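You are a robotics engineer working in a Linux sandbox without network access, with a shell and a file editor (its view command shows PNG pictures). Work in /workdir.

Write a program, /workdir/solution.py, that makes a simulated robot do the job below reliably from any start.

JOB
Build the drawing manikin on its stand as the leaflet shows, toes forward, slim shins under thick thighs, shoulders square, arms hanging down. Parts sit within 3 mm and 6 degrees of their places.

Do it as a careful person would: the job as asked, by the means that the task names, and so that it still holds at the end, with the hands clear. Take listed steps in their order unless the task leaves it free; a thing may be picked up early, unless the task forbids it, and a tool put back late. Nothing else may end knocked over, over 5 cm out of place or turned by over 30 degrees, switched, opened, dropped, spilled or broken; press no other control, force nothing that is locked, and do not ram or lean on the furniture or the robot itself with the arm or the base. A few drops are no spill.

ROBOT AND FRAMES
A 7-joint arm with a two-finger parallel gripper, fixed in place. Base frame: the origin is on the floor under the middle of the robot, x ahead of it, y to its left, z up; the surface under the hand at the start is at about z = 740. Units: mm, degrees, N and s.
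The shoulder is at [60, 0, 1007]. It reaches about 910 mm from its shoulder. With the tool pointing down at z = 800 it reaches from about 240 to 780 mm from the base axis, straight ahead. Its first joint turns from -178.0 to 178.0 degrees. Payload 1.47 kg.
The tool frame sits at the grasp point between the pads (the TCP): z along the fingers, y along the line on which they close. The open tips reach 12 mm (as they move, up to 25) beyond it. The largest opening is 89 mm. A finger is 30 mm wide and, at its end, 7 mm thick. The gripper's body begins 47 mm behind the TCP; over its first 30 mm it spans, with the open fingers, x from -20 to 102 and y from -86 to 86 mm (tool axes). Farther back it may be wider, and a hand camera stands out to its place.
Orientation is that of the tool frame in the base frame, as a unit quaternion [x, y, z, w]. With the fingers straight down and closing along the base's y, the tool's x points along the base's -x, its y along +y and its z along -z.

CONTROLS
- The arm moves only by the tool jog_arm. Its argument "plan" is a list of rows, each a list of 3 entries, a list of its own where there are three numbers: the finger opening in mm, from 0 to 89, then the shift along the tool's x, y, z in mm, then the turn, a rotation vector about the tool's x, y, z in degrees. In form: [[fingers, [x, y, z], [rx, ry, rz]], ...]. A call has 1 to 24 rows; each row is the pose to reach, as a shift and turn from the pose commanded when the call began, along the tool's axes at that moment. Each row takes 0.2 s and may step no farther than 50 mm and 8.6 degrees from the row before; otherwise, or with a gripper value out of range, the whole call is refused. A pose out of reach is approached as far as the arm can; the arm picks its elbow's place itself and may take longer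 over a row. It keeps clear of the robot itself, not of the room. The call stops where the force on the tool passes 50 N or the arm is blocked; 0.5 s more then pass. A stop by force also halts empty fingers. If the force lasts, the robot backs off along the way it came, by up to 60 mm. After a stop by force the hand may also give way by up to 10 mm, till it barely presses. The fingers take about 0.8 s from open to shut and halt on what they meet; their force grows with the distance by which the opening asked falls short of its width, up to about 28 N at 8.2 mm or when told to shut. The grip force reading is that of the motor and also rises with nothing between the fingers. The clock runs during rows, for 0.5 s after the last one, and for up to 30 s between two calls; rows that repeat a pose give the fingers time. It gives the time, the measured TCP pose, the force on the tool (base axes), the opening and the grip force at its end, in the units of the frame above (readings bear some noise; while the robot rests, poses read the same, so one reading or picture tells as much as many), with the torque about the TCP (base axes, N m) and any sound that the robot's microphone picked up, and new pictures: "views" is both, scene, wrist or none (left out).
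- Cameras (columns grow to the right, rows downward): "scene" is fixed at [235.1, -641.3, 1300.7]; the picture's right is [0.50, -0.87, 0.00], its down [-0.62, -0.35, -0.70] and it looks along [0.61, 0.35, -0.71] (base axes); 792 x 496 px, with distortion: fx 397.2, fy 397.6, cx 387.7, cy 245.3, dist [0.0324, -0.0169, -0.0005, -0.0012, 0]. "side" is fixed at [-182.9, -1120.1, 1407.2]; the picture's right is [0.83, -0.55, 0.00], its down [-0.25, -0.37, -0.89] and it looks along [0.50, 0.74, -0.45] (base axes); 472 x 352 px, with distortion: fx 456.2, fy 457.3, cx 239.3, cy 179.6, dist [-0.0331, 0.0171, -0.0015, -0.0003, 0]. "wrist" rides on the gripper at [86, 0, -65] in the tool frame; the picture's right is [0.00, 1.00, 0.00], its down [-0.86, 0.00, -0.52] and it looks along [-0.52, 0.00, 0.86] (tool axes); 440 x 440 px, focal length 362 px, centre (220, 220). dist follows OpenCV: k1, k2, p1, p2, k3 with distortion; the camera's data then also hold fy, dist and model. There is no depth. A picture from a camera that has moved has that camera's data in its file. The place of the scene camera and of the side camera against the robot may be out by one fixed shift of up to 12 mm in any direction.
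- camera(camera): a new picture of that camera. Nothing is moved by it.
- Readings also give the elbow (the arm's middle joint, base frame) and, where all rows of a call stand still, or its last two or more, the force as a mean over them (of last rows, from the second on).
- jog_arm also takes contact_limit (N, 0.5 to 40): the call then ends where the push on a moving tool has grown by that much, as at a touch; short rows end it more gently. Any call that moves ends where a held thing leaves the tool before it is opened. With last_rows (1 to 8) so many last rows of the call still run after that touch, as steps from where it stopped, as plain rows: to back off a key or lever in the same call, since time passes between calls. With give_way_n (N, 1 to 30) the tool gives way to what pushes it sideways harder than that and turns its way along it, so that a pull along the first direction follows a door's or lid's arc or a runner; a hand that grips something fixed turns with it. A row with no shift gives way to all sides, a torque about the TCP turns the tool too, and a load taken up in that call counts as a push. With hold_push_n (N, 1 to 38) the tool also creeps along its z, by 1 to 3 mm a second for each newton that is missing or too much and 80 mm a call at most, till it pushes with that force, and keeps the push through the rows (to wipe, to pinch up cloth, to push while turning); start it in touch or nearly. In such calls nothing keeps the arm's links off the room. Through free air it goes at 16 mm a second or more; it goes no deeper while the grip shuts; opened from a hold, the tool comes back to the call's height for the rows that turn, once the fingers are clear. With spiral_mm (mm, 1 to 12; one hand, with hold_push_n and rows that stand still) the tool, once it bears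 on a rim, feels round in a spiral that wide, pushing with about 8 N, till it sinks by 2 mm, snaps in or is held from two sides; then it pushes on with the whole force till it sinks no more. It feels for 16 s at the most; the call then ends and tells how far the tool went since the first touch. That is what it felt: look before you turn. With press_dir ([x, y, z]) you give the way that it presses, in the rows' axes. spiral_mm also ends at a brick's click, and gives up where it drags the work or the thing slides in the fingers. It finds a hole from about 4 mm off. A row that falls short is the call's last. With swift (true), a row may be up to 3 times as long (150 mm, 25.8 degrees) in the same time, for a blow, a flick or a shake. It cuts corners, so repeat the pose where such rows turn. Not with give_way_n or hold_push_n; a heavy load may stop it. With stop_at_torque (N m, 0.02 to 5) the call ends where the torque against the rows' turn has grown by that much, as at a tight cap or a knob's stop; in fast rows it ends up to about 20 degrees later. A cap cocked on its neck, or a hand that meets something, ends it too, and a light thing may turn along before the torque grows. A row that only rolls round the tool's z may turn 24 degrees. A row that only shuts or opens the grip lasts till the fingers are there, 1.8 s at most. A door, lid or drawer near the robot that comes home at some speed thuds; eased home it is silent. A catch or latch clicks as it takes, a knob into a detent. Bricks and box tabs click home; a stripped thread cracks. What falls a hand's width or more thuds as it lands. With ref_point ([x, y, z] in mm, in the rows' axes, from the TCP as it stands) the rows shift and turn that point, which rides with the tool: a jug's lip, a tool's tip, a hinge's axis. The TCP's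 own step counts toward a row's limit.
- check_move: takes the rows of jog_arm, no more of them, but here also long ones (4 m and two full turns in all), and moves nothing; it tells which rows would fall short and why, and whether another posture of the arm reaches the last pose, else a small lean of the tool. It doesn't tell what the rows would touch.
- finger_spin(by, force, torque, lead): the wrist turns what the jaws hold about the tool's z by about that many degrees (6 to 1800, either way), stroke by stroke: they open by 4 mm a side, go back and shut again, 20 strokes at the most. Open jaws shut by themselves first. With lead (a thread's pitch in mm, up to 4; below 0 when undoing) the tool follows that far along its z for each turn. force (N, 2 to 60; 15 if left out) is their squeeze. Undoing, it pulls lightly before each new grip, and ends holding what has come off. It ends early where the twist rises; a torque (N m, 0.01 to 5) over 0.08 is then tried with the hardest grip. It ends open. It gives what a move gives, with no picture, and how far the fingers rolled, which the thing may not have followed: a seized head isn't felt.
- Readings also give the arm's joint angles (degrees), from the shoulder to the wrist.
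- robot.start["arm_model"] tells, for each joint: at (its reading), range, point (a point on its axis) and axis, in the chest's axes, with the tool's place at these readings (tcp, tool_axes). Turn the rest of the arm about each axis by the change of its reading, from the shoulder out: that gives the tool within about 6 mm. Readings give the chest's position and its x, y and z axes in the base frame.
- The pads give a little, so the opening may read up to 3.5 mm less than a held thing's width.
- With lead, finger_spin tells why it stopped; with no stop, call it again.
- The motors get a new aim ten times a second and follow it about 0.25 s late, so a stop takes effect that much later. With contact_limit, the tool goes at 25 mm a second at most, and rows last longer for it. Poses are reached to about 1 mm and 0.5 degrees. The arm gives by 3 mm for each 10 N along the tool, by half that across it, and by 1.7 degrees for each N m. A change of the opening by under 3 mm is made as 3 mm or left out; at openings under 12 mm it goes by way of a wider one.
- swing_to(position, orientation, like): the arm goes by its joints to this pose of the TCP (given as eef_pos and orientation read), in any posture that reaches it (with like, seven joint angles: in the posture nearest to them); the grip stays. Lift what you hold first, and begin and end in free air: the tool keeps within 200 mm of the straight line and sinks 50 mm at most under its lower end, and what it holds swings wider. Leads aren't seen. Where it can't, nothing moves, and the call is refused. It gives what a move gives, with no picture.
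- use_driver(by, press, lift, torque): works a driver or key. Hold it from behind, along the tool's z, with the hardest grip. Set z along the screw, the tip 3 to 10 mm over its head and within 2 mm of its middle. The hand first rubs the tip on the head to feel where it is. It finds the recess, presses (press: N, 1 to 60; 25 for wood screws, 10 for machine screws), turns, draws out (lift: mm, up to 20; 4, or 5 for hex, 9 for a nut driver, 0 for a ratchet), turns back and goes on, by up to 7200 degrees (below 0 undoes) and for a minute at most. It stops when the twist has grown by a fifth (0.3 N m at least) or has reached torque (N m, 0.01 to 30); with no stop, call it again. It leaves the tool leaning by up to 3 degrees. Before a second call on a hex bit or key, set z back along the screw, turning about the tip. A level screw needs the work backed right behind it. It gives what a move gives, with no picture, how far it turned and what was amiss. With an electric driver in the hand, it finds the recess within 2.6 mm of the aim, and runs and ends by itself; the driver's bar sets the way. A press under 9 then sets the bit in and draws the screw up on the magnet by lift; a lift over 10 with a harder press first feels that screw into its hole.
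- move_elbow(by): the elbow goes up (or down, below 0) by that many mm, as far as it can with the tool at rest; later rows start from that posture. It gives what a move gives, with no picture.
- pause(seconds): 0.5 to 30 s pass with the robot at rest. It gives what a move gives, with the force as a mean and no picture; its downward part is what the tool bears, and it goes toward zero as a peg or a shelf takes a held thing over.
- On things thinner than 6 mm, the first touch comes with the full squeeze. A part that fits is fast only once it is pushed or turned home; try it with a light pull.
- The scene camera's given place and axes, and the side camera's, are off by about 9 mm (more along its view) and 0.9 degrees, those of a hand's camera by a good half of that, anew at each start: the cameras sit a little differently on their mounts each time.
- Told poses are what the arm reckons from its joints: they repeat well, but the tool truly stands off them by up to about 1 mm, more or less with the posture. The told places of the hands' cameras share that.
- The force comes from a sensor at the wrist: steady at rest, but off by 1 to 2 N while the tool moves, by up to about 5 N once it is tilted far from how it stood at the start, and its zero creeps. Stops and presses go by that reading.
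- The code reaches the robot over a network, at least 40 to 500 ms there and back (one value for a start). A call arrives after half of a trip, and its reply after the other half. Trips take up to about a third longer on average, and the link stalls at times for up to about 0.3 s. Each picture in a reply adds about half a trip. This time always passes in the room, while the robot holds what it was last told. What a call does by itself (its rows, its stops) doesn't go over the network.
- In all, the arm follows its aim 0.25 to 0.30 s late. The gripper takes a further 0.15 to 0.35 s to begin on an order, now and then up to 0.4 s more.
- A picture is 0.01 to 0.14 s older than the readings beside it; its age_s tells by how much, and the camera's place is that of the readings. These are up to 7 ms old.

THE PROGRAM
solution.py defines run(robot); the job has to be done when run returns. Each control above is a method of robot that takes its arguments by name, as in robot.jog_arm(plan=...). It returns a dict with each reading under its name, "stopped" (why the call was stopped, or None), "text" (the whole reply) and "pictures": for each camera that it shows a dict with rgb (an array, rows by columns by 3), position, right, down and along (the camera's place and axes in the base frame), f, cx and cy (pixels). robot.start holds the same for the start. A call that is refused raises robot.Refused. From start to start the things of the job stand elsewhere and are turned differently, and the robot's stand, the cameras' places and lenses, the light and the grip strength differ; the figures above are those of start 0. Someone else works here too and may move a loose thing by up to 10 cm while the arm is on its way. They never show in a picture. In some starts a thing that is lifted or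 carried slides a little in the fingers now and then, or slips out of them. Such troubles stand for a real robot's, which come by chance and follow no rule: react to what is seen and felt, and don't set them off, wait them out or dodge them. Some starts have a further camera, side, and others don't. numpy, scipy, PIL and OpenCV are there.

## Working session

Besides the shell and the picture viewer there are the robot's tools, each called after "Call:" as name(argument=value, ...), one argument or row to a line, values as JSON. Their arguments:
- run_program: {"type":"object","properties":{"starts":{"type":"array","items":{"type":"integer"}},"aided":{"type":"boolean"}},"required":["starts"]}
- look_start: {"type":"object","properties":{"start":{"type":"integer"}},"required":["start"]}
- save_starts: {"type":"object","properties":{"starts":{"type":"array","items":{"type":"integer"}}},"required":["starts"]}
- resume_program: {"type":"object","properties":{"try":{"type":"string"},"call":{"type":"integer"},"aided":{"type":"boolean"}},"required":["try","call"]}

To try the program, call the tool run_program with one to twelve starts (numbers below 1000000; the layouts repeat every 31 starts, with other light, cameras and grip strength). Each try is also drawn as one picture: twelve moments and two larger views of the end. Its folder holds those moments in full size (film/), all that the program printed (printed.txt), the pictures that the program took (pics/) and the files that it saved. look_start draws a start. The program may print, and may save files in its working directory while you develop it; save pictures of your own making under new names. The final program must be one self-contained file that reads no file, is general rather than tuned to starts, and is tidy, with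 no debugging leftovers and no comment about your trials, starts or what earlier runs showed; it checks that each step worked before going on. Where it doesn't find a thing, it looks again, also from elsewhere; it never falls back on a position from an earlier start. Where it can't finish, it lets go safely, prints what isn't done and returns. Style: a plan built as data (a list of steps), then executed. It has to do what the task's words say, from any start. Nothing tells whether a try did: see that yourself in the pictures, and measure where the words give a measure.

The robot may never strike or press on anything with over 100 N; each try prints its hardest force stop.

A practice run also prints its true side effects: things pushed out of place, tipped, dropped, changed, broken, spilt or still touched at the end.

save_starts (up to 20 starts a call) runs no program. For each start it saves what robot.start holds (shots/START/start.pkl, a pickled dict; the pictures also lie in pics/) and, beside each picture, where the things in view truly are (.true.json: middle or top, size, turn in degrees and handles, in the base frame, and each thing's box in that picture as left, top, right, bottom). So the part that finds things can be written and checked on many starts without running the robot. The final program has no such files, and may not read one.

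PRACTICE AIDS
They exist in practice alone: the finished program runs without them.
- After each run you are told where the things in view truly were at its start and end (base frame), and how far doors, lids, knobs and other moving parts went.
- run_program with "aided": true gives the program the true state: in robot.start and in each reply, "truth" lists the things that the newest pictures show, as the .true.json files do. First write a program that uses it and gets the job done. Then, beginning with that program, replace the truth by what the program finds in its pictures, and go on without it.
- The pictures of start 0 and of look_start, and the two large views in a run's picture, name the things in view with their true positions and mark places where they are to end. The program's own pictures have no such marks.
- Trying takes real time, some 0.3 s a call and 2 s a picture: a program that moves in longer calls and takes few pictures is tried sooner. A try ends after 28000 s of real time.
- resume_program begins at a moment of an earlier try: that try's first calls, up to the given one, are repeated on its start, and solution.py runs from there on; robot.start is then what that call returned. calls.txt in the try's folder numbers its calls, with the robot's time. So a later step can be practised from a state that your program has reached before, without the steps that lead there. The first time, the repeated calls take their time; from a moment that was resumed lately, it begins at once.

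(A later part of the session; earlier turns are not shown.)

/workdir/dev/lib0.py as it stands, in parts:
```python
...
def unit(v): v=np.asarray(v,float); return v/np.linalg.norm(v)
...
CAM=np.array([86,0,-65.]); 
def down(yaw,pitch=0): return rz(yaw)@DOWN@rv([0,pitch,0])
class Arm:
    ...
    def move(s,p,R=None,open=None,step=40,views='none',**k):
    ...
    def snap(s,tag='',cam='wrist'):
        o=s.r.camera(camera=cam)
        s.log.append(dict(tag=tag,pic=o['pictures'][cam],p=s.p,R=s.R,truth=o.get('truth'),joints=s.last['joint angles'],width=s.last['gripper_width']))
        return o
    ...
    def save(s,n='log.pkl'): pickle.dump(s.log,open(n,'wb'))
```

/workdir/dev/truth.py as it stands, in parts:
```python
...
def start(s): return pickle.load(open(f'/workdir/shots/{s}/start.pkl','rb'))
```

View /tmp/a.png

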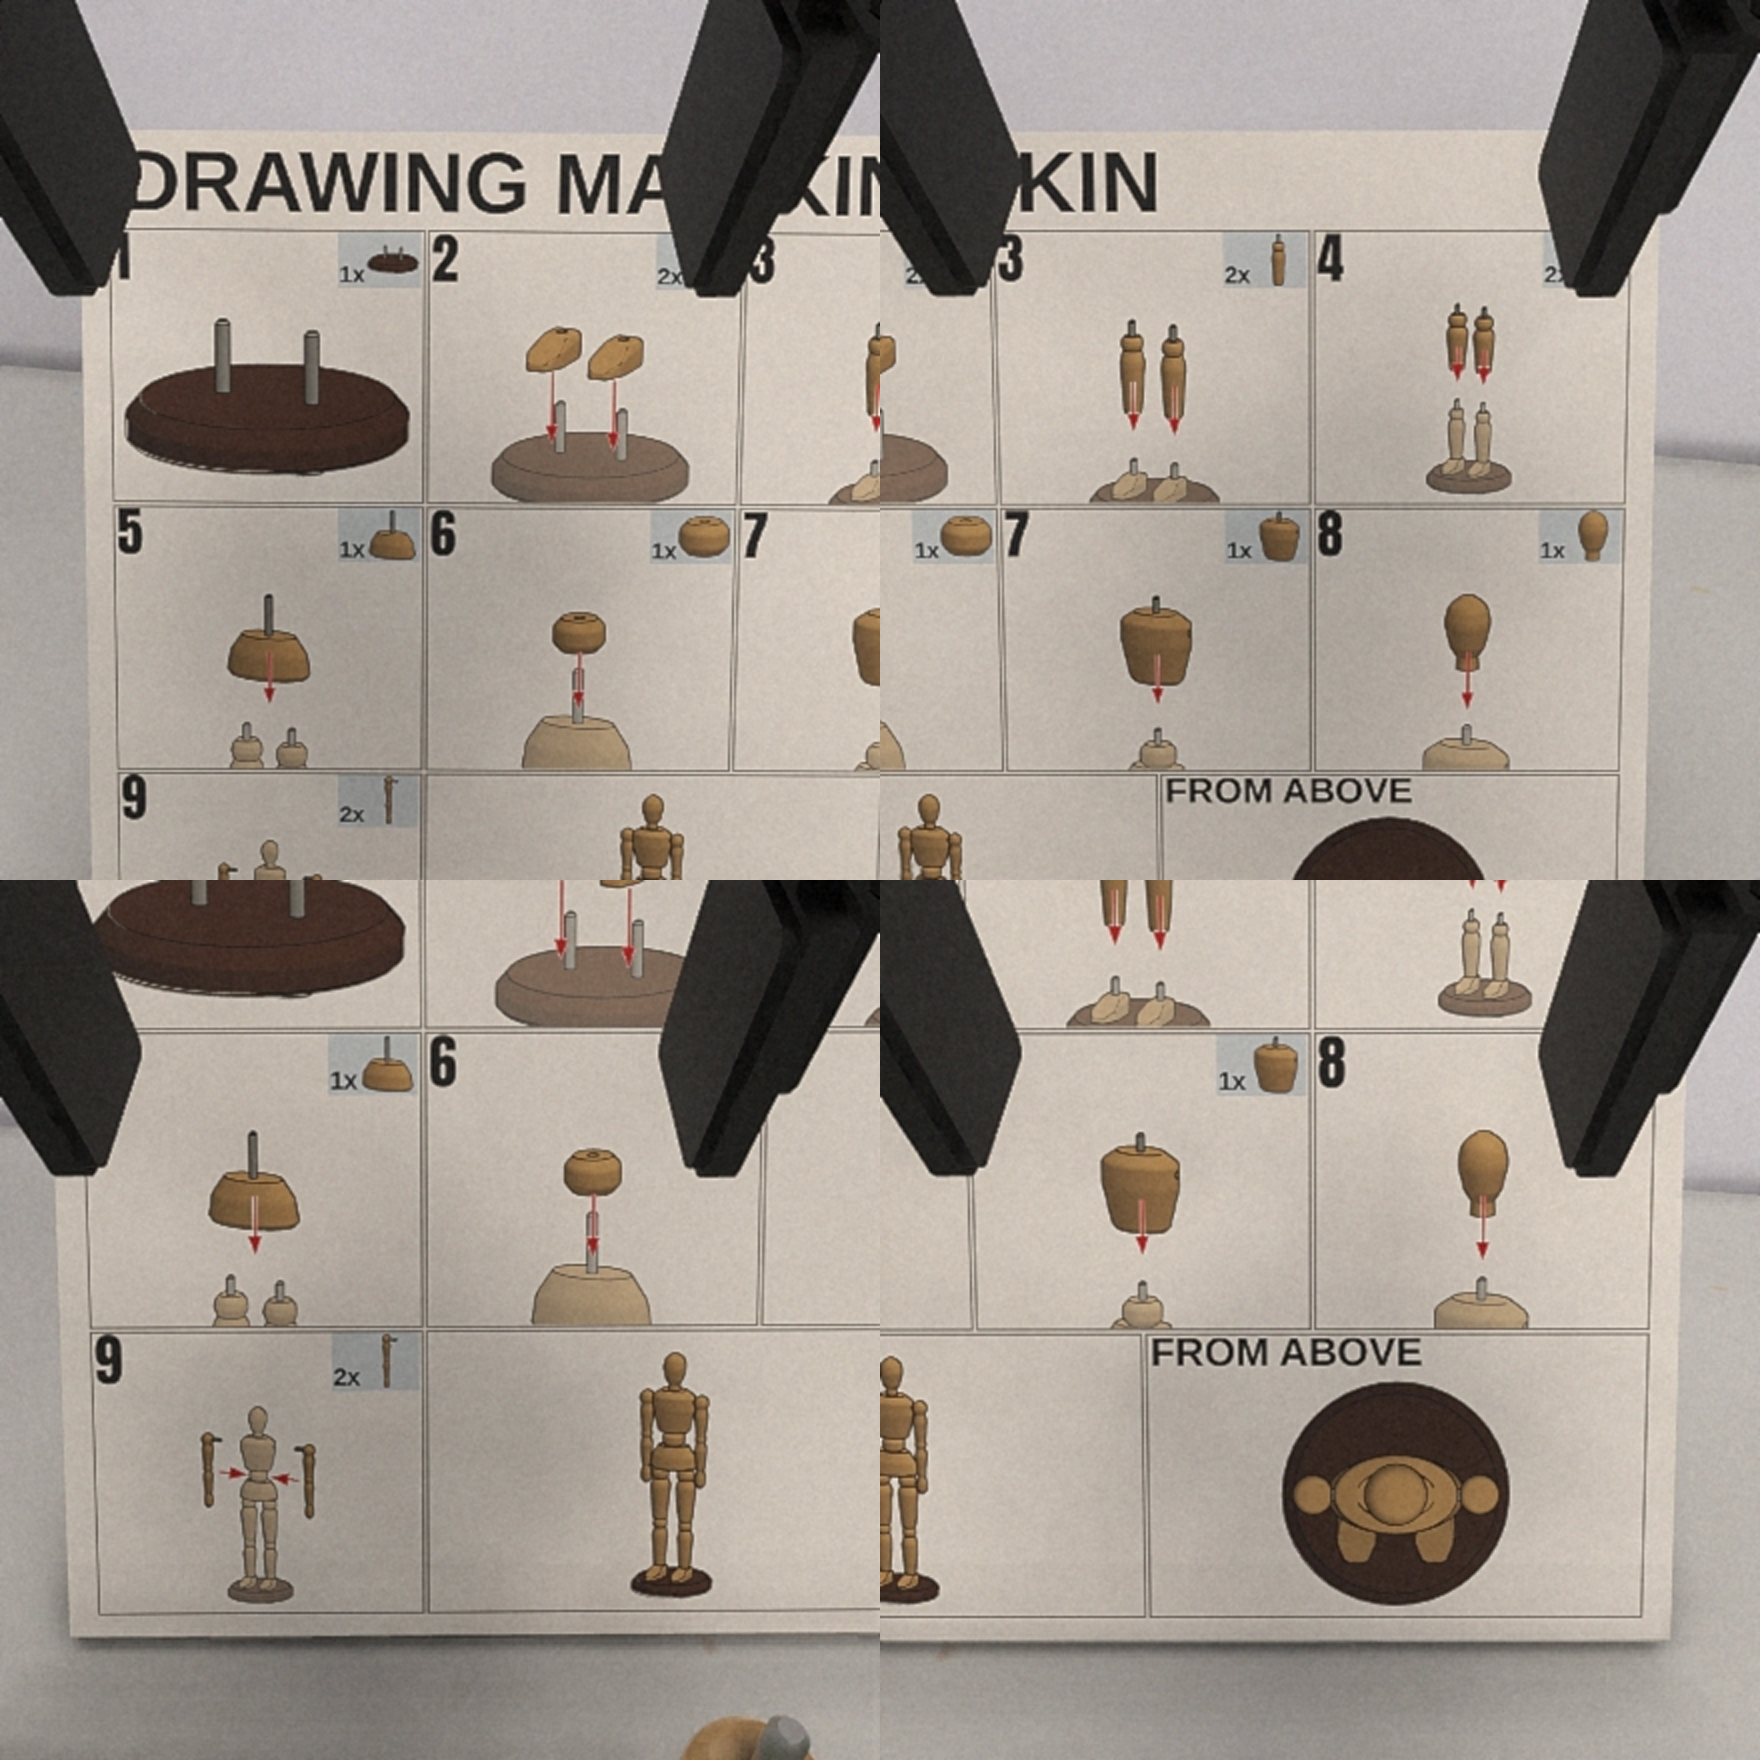

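View /tmp/b.png

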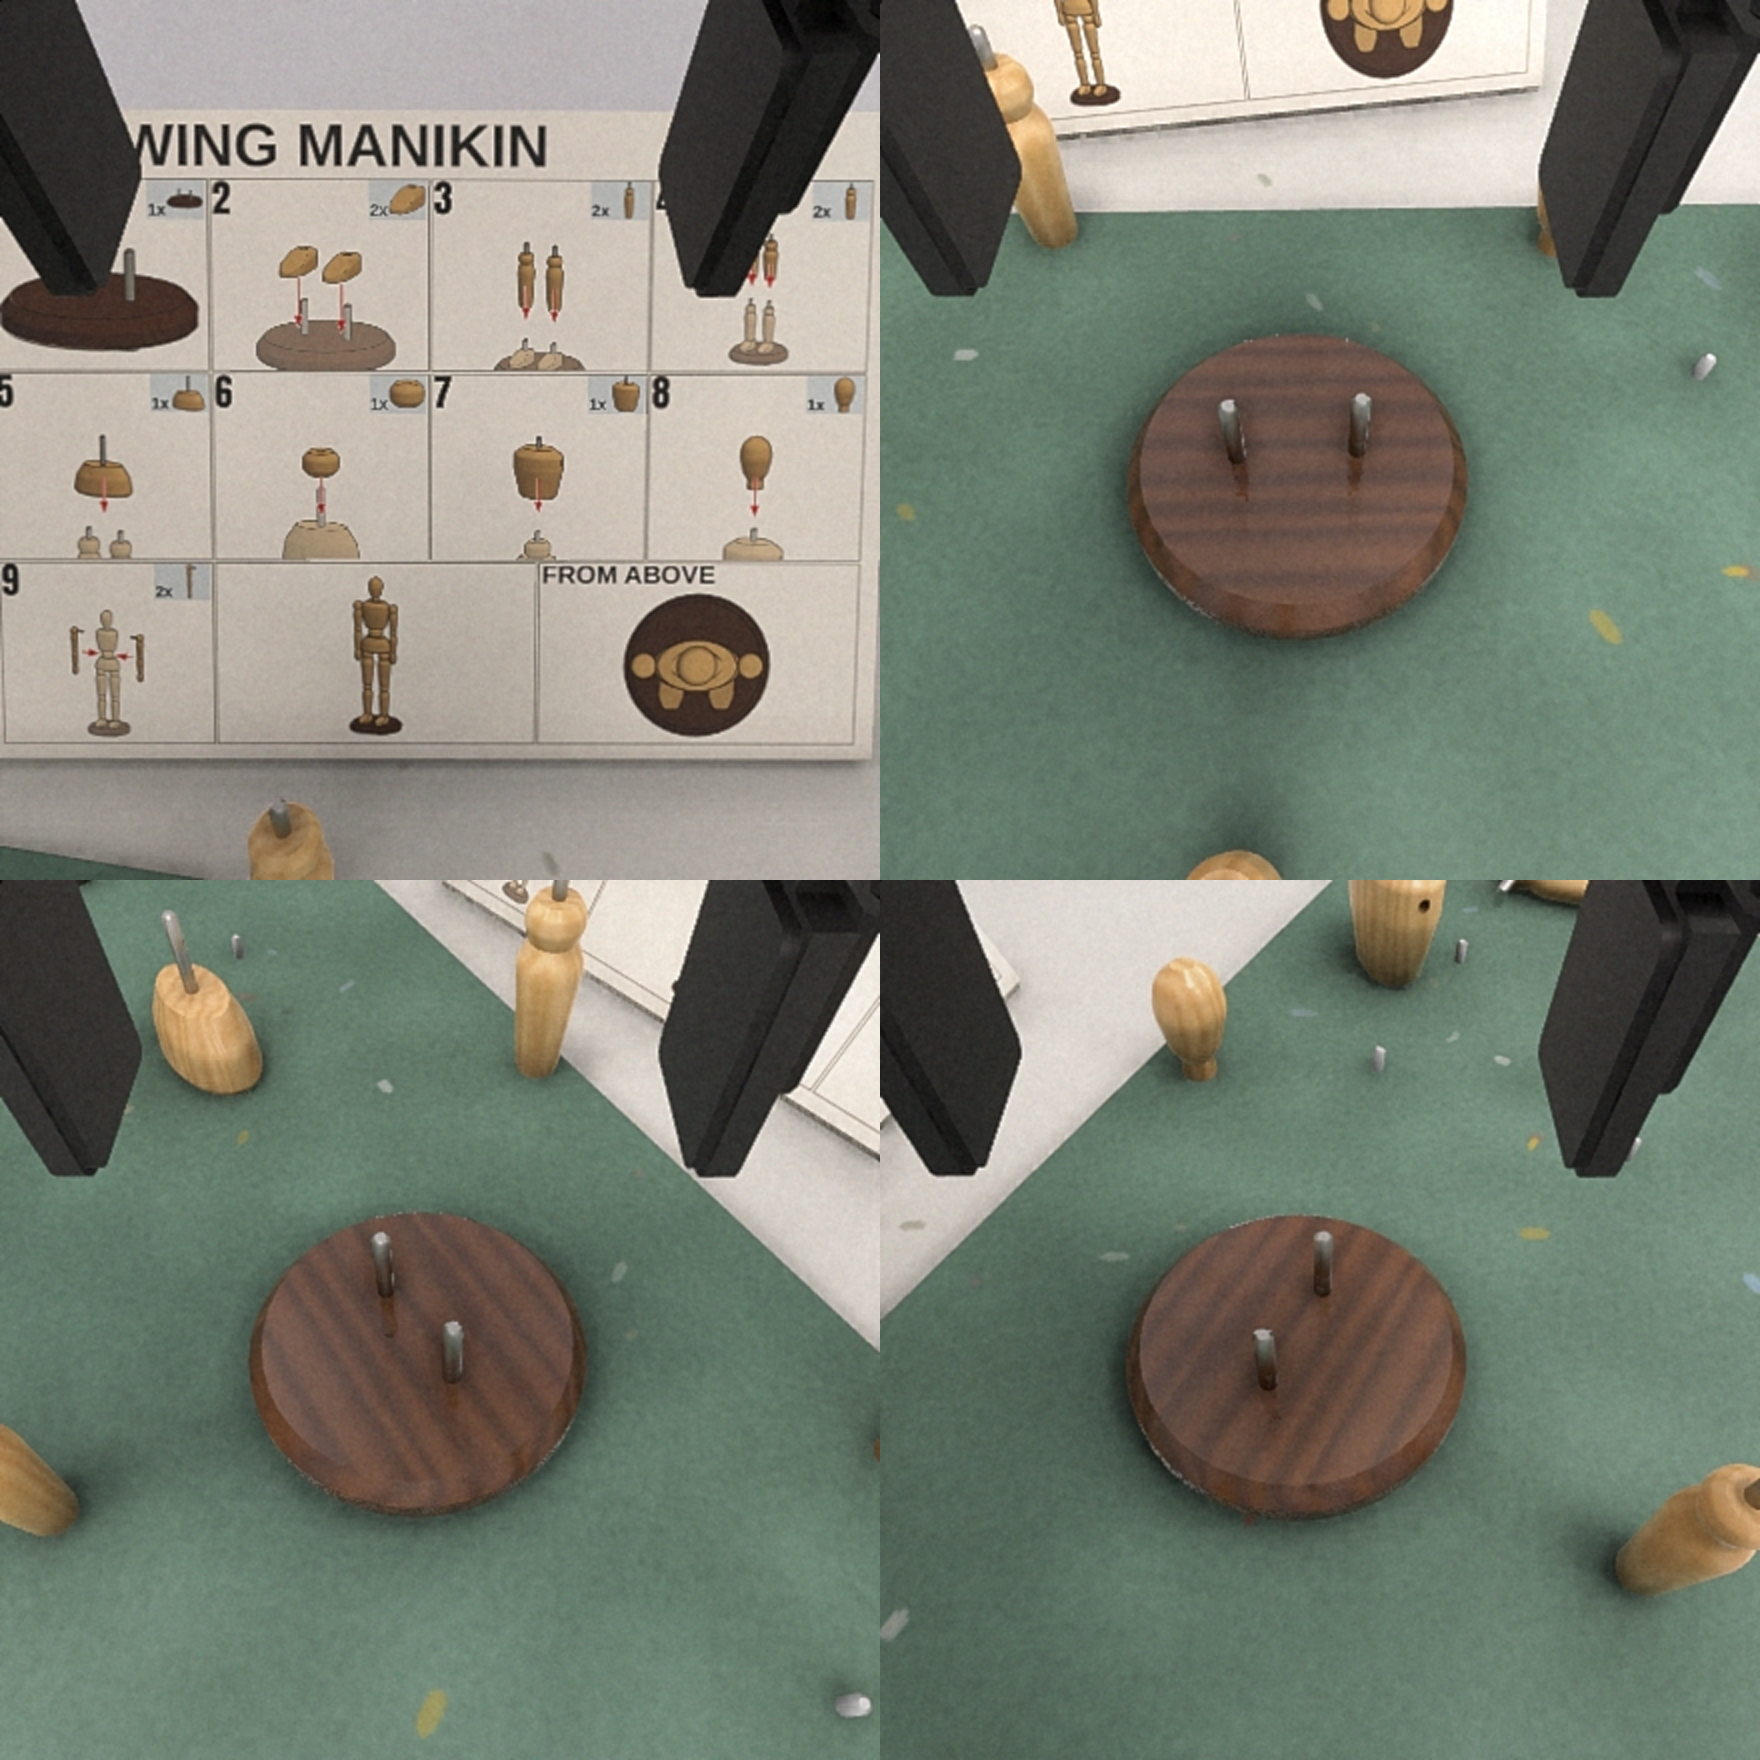

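View /workdir/runs/005_start0/film.png

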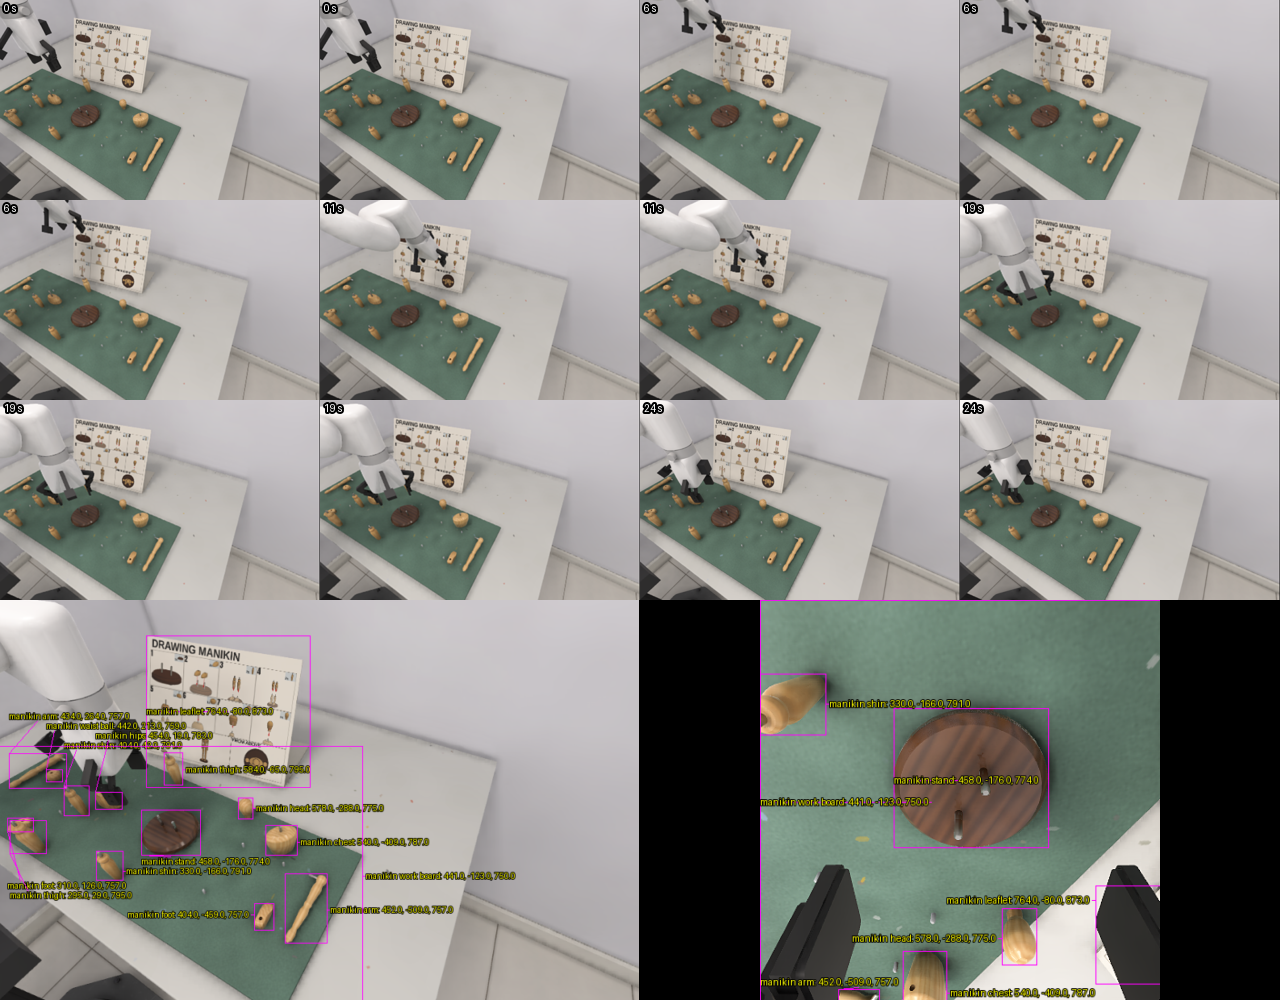

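```bash
cd /workdir; python3 - <<'E'
import cv2,numpy as np
ims=[cv2.imread(f'shots/{s}/pics/000_side.png') for s in range(0,16)]
cv2.imwrite('/tmp/a.png',np.vstack([np.hstack(ims[i:i+4]) for i in (0,4,8,12)]))
E
```

```text
(no output)
```

View /tmp/a.png

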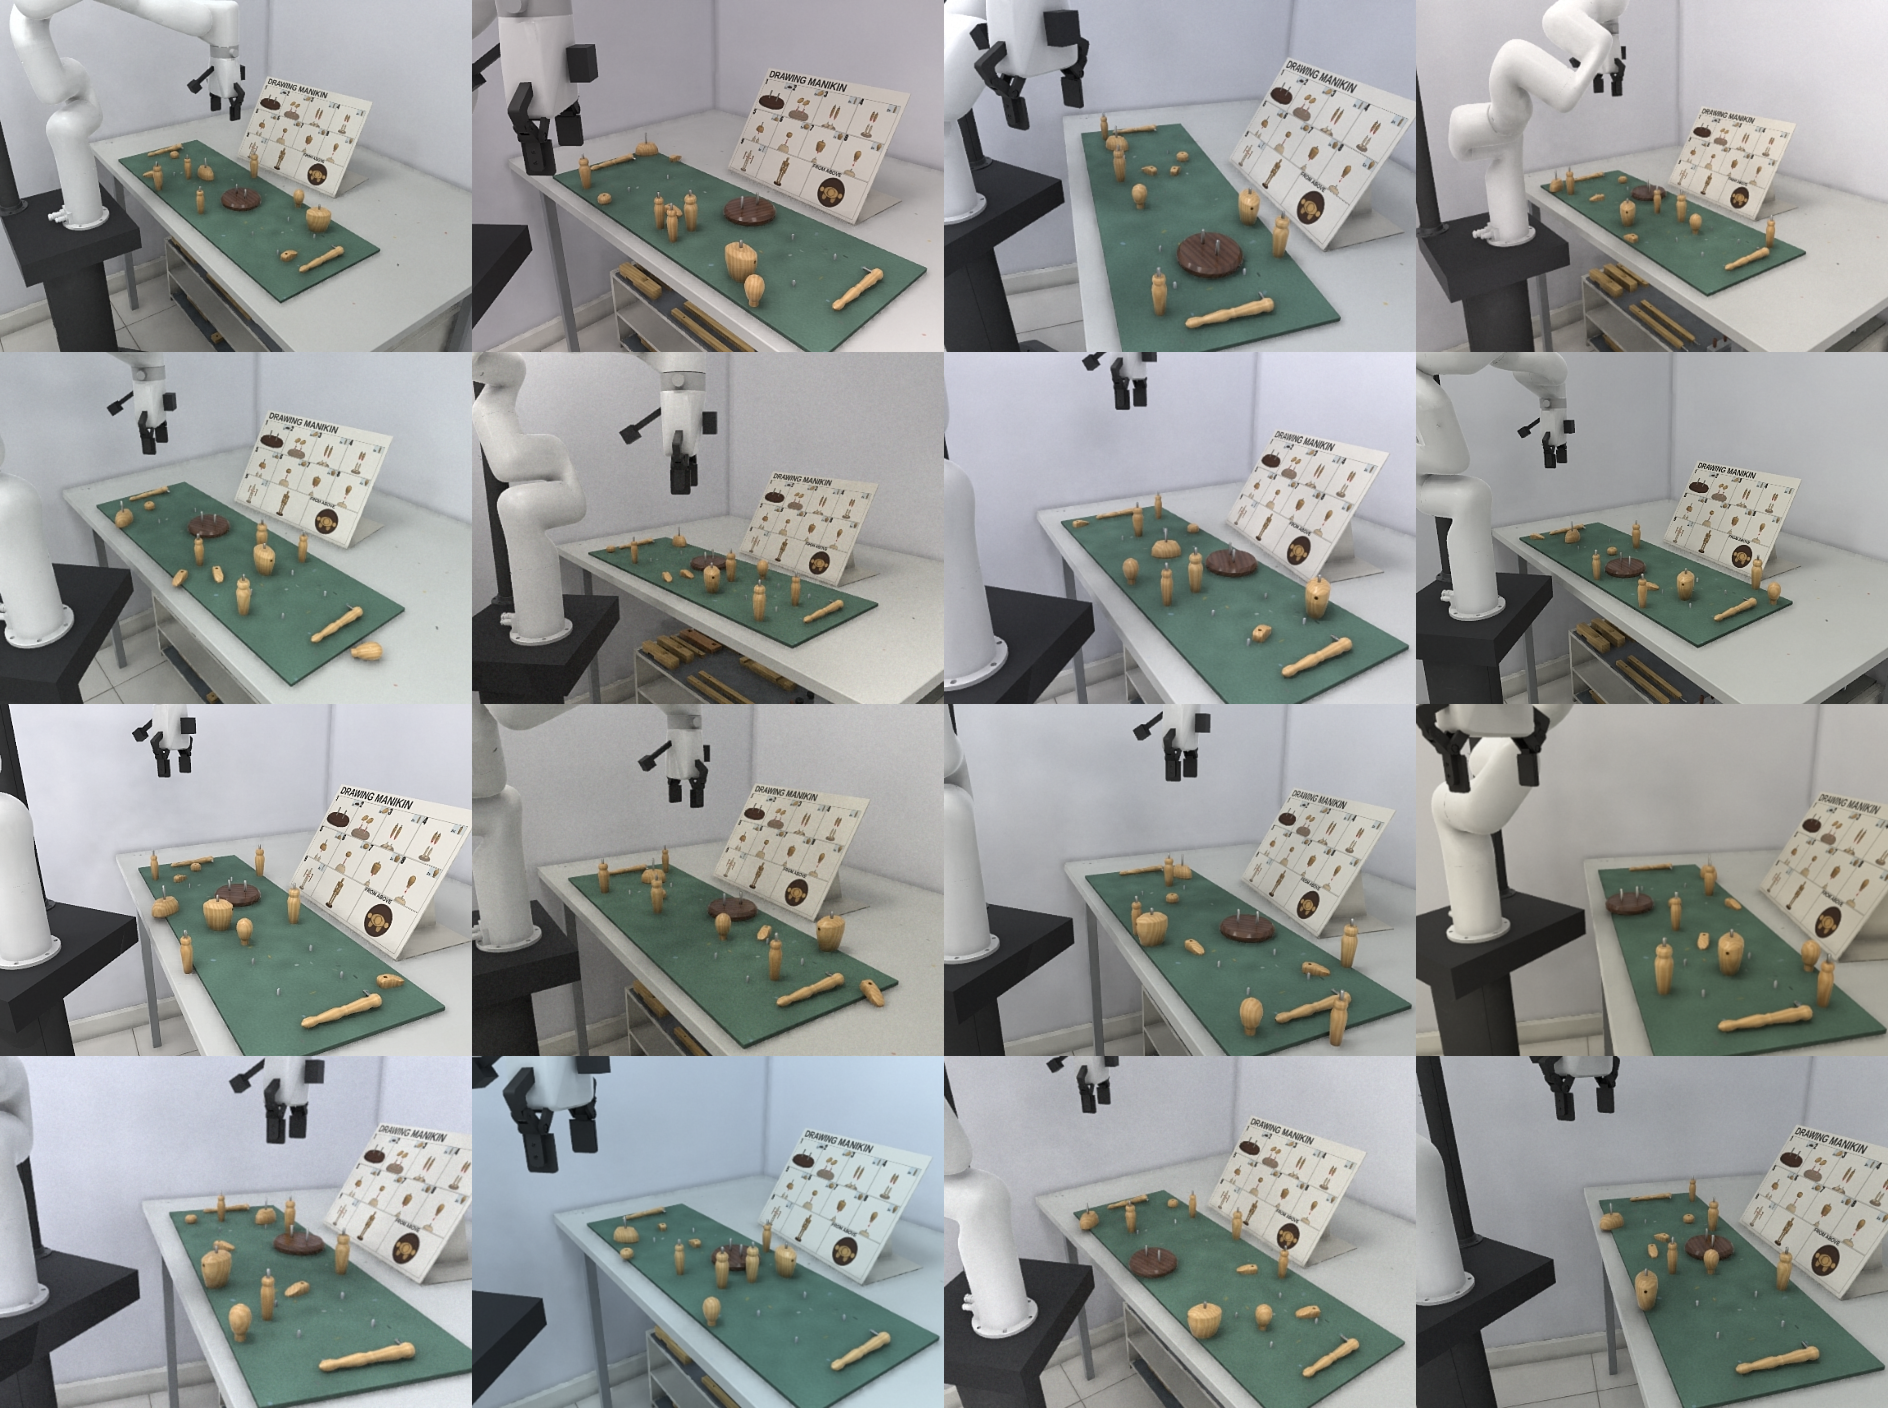

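```bash
cd /workdir; cat > dev/kin0.py <<'E'
def skew_rot(axis,ang):
    x,y,z=axis; K=np.array([[0,-z,y],[z,0,-x],[-y,x,0]])
    a=np.asarray(ang)[...,None,None]
    return np.eye(3)+np.sin(a)*K+(1-np.cos(a))*(K@K)
class Kin:
    def __init__(s,start):
        m=start['arm_model']; C=np.array(start['chest axes']).T; o=np.array(start['chest position'])
        s.at=np.array(m['at']); s.lim=np.array(m['range'])
        s.pt=np.array(m['point'])@C.T+o; s.ax=np.array([unit(a) for a in m['axis']])@C.T
        s.tcp=C@m['tcp']+o; s.T=C@Rot.from_matrix(np.array(m['tool_axes']).T).as_matrix()
    def fk(s,q):
        q=np.atleast_2d(q); n=len(q); R=np.tile(np.eye(3),(n,1,1)); t=np.zeros((n,3)); P=[];A=[]
        for i in range(7):
            P.append(R@s.pt[i]+t); A.append(R@s.ax[i])
            R=R@skew_rot(s.ax[i],np.radians(q[:,i]-s.at[i])); t=P[-1]-R@s.pt[i]
        return R@s.tcp+t,R@s.T,np.stack(P,1),np.stack(A,1)
    def ik(s,p,R,q0,it=40):
        q=np.array(np.atleast_2d(q0),float); free=[0,1,3,4,5,6]
        for _ in range(it):
            a,B,P,A=s.fk(q)
            e=np.hstack([(p-a)/300,Rot.from_matrix(R@B.transpose(0,2,1)).as_rotvec()])
            J=np.concatenate([np.cross(A,a[:,None]-P)/300,A],2).transpose(0,2,1)[:,:,free]
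            d=np.linalg.solve(J.transpose(0,2,1)@J+1e-4*np.eye(6),J.transpose(0,2,1)@e[...,None])[...,0]
            d/=np.maximum(1,np.abs(d).max(1,keepdims=True)/0.4)
            q[:,free]+=np.degrees(d); q[:,6]=(q[:,6]+180)%360-180
            q[:,:6]=np.clip(q[:,:6],s.lim[:6,0]+3,s.lim[:6,1]-3)
        return q,(np.abs(e).max(1)<2e-3)&(np.abs(q[:,6])<170)
    def solve(s,p,R):
        az=np.degrees(np.arctan2(p[1],p[0]-60))
        q,ok=s.ik(np.array(p),R,[[az,0,0,110,0,70,a] for a in (0,120,-120)])
        return q[np.argmax(ok)] if ok.any() else None
E
cat dev/lib0.py dev/kin0.py > solution.py; cat >> solution.py <<'E'
def run(robot):
    a=Arm(robot); K=Kin(robot.start); T=robot.start['truth']
    def swing(p,R):
        q=K.solve(p,R)
        if q is None: return False
        t=time.time()
        try: a.last=robot.swing_to(position=list(p),orientation=list(Rot.from_matrix(R).as_quat()),like=list(q))
        except robot.Refused as e: print('refused',e); return False
        print('swing',np.round(q),a.last['joint angles'],np.round(a.p-p,1),np.round(K.fk(a.last['joint angles'])[0][0]-a.p,1),a.last['time'],round(time.time()-t,1))
        return True
    swing([420,-300,1050],down(180))
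    swing([420,-500,1050],down(120))
    a.snap('g','scene'); a.move(a.p,down(210)); a.snap('g','scene')
    for w in (50,28,0):
        a.move(a.p,open=w); a.last=robot.pause(seconds=1); a.snap('g','scene'); a.snap('gw')
    a.move(a.p,open=89)
    seen=set()
    for t in T:
        n=t['name'][8:]; c=np.array(t['centre'])
        if n in('leaflet','work board') or (n in seen and n!='foot'): continue
        if n in('thigh','arm','shin') and c[1]>0: continue
        seen.add(n)
        az=np.degrees(np.arctan2(c[1],c[0]-60))
        for dy,pitch,dist in [(20,-30,200),(65,-25,200),(110,-10,190),(155,10,190),(200,30,190),(245,-10,190),(290,-25,200),(335,-10,180)]:
            if n in('arm','stand'): dist+=20
            R=down(az+dy,pitch); p=c-R@unit([-0.517,0,0.856])*dist-R@CAM
            pts=p+np.array([[0,50,15],[0,-50,15],[105,0,-60],[0,86,-60],[0,-86,-60],[-50,0,-100],[0,0,-200]])@R.T
            if (pts[:,0]-(pts[:,2]-740)*0.3>630).any() and (np.abs(pts[:,1]+80)<260).any(): continue
            if pts[:,2].min()<850: 
                p=p-R@unit([-0.517,0,0.856])*30
            if K.solve(p,R) is None or K.solve(p+[0,0,80],R) is None: continue
            a.move(a.p+[0,0,max(0,960-a.p[2])])
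            if not swing(np.array([p[0],p[1],max(p[2],960)]),R): continue
            a.move(p,R); a.snap(n); a.log[-1]['t']=t
    a.save()
E
```

```text
(no output)
```

Call:
run_program(
  starts=[0],
  aided=true,
)

```text
start 0: the program ran to its end; ended at 449 s after 318 calls; force stops 0; side effects: none; picture: runs/006_start0/film.png
truly, at the start (base frame, mm): manikin stand middle [458.0, -176.0, 774.0], turned 94.0 degrees; manikin foot middle [310.0, 126.0, 757.0], turned -130.0 degrees; manikin shin middle [404.0, 42.0, 791.0], turned 139.0 degrees; manikin thigh middle [295.0, 29.0, 795.0], turned -84.0 degrees; manikin foot middle [404.0, -459.0, 757.0], turned 100.0 degrees; manikin shin middle [330.0, -166.0, 791.0], turned 21.0 degrees; manikin thigh middle [584.0, -65.0, 795.0], turned -3.0 degrees; manikin hips middle [454.0, 19.0, 783.0], turned -85.0 degrees; manikin waist ball middle [442.0, 213.0, 759.0], turned 168.0 degrees; manikin chest middle [540.0, -409.0, 787.0], turned 141.0 degrees; manikin head middle [578.0, -288.0, 775.0], turned -145.0 degrees; manikin arm middle [434.0, 264.0, 757.0], turned 91.0 degrees; manikin arm middle [452.0, -509.0, 757.0], turned -89.0 degrees; manikin work board middle [441.0, -123.0, 750.0], turned -89.0 degrees; manikin leaflet middle [764.0, -80.0, 873.0], turned -80.0 degrees
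truly, at the end (base frame, mm): manikin stand middle [458.0, -176.0, 774.0], turned 94.0 degrees; manikin foot middle [310.0, 126.0, 757.0], turned -130.0 degrees; manikin shin middle [404.0, 42.0, 791.0], turned 139.0 degrees; manikin thigh middle [295.0, 29.0, 795.0], turned -84.0 degrees; manikin foot middle [404.0, -459.0, 757.0], turned 100.0 degrees; manikin shin middle [330.0, -166.0, 791.0], turned 21.0 degrees; manikin thigh middle [584.0, -65.0, 795.0], turned -3.0 degrees; manikin hips middle [454.0, 19.0, 783.0], turned -85.0 degrees; manikin waist ball middle [442.0, 213.0, 759.0], turned 168.0 degrees; manikin chest middle [540.0, -409.0, 787.0], turned 141.0 degrees; manikin head middle [578.0, -288.0, 775.0], turned -145.0 degrees; manikin arm middle [434.0, 264.0, 757.0], turned 91.0 degrees; manikin arm middle [452.0, -509.0, 757.0], turned -89.0 degrees; manikin work board middle [441.0, -123.0, 750.0], turned -89.0 degrees
swing [-44.   9.   0. 118.  25.  28. -43.] [-45.4, 8.7, 1.8, 118.0, 24.4, 27.7, -42.4] [-0.2 -0.5  0. ] [0.4 0.2 0.2] 342.7 3.1
swing [-35.  43.   0.  56.  -9.  86. -59.] [-34.3, 42.9, -0.8, 56.1, -8.3, 86.1, -58.8] [ 0.5  0.1 -0.3] [ 0.   0.6 -0.4] 348.2 2.4
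swing [-27.  26.   0.  87. -27.  67. -85.] [-27.8, 25.8, 1.6, 87.1, -28.1, 67.1, -84.9] [0.4 0.1 0. ] [-0.1  0.4 -0.1] 353.0 2.0
swing [ -38.   21.    0.   94.   -5.   57. -150.] [-38.8, 20.8, 0.9, 93.7, -5.9, 56.6, -149.6] [ 0.3 -0.2 -0.4] [0.2 0.2 0. ] 358.5 3.0
swing [-35.  -7.   0. 136.  29.  27. 130.] [-29.7, -7.3, -5.4, 136.2, 28.1, 26.6, 131.1] [-0.1  0.1  0.2] [ 0.4 -0.   0.4] 368.2 7.2
swing [-43.  16.   0. 102.  28.  61.  87.] [-42.3, 15.9, -0.9, 101.6, 28.6, 60.8, 86.9] [ 0.5 -0.  -0.2] [ 0.1  0.1 -0. ] 373.4 2.7
swing [-35.  31.   0.  76.   9.  78.  62.] [-35.7, 30.6, 0.9, 75.9, 8.6, 77.9, 62.0] [0.4 0.6 0.4] [-0.3 -0.8  0.1] 378.1 1.4
swing [-27.  16.   0. 100.  -5.  55.  29.] [-26.8, 16.5, -0.7, 99.7, -5.2, 55.0, 29.1] [ 0.4  0.4 -0.2] [-0.2 -0.6  0.1] 383.1 2.0
swing [-32.   2.   0. 126.  27.  26. -45.] [-37.6, 1.9, 5.4, 126.6, 26.5, 26.0, -44.5] [-0.5 -0.4 -0.4] [ 0.4  1.4 -0.4] 388.7 2.3
swing [-15.  18.   0.  98. -28.  64. -83.] [-14.1, 18.5, -0.5, 97.5, -27.5, 64.3, -83.2] [ 0.9  0.3 -0.1] [-0.2  0.1  0.3] 394.1 2.1
swing [ -26.   10.    0.  108.   -6.   53. -148.] [-29.7, 10.2, 4.2, 108.2, -6.6, 53.0, -148.0] [-0.3 -0.5  0. ] [-0.3  0.2 -0.2] 399.7 2.2
swing [-59.  -1.   0. 129.  29.  27. 130.] [-36.7, -1.2, -22.0, 129.7, 28.6, 26.8, 130.7] [ 0.  -0.1  0.2] [ 0.1  0.3 -0.4] 408.9 7.1
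swing [-70.  24.   0.  90.  27.  65.  86.] [-68.0, 24.0, -2.0, 89.8, 28.3, 65.7, 85.8] [ 0.1  0.1 -0.1] [-0.2  0.1  0.2] 414.3 2.1
swing [-59.  48.   0.  48.   9.  89.  63.] [-58.9, 47.6, -0.5, 48.2, 9.3, 88.8, 62.5] [-0.3  0.1 -0.7] [0.6 0.4 0. ] 419.5 1.9
swing [-51.  28.   0.  83.  -5.  60.  28.] [-51.2, 27.6, 0.2, 83.5, -5.4, 59.9, 28.7] [-0.2  0.8  0.2] [-0.1 -0.3  0.2] 424.4 1.7
swing [-56.  11.   0. 115.  25.  28. -42.] [-55.1, 10.6, -0.3, 115.7, 24.9, 27.7, -42.5] [-0.1  0.4 -0.4] [1.  0.4 0.8] 430.2 3.2
swing [-46.  51.   0.  42.  -9.  92. -58.] [-44.4, 50.8, -3.5, 42.5, -6.0, 91.7, -59.3] [ 0.2 -0.1  0. ] [0.2 0.3 0.1] 436.1 2.5
swing [-35.  28.   0.  84. -27.  69. -83.] [-35.9, 27.4, 1.6, 84.4, -27.9, 69.5, -82.0] [-0.   0.2  0. ] [0.2 0.3 0.4] 441.4 1.9
swing [ -49.   17.    0.   98.   -6.   56. -148.] [-48.9, 17.5, 0.3, 98.2, -5.7, 55.8, -148.5] [-0.4 -0.3  0.2] [ 0.2  0.4 -0.2] 447.1 2.5
```

```bash
cd /workdir; grep -c refused runs/006_start0/printed.txt; python3 - <<'E'
import pickle,cv2,numpy as np
L=pickle.load(open('runs/006_start0/log.pkl','rb'))
from collections import Counter
print(Counter(l['tag'] for l in L))
def sheet(ims,n,f):
    while len(ims)%n: ims.append(np.zeros_like(ims[0]))
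    cv2.imwrite(f,np.vstack([np.hstack(ims[i:i+n]) for i in range(0,len(ims),n)]))
sheet([l['pic']['rgb'][:,150:590,::-1] for l in L if l['tag']=='g']+[np.pad(l['pic']['rgb'][:,:,::-1],((0,56),(0,0),(0,0))) for l in L if l['tag']=='gw'],4,'/tmp/a.png')
def crop(l,h,s): return cv2.resize(l['pic']['rgb'][::-1,::-1,::-1][220-h:220+h,220-h:220+h],(s,s),interpolation=cv2.INTER_CUBIC)
sheet([crop(l,65,320) for l in L if l['tag'] in('foot',)][:15]+[crop(l,65,320) for l in L if l['tag'] in('head','waist ball')][:10],5,'/tmp/b.png')
sheet([crop(l,130,400) for l in L if l['tag'] in('stand','arm')],4,'/tmp/c.png')
E
```

```text
0
Counter({'foot': 14, 'stand': 8, 'thigh': 8, 'hips': 8, 'waist ball': 8, 'chest': 8, 'arm': 8, 'head': 7, 'shin': 6, 'g': 5, 'gw': 3})
```

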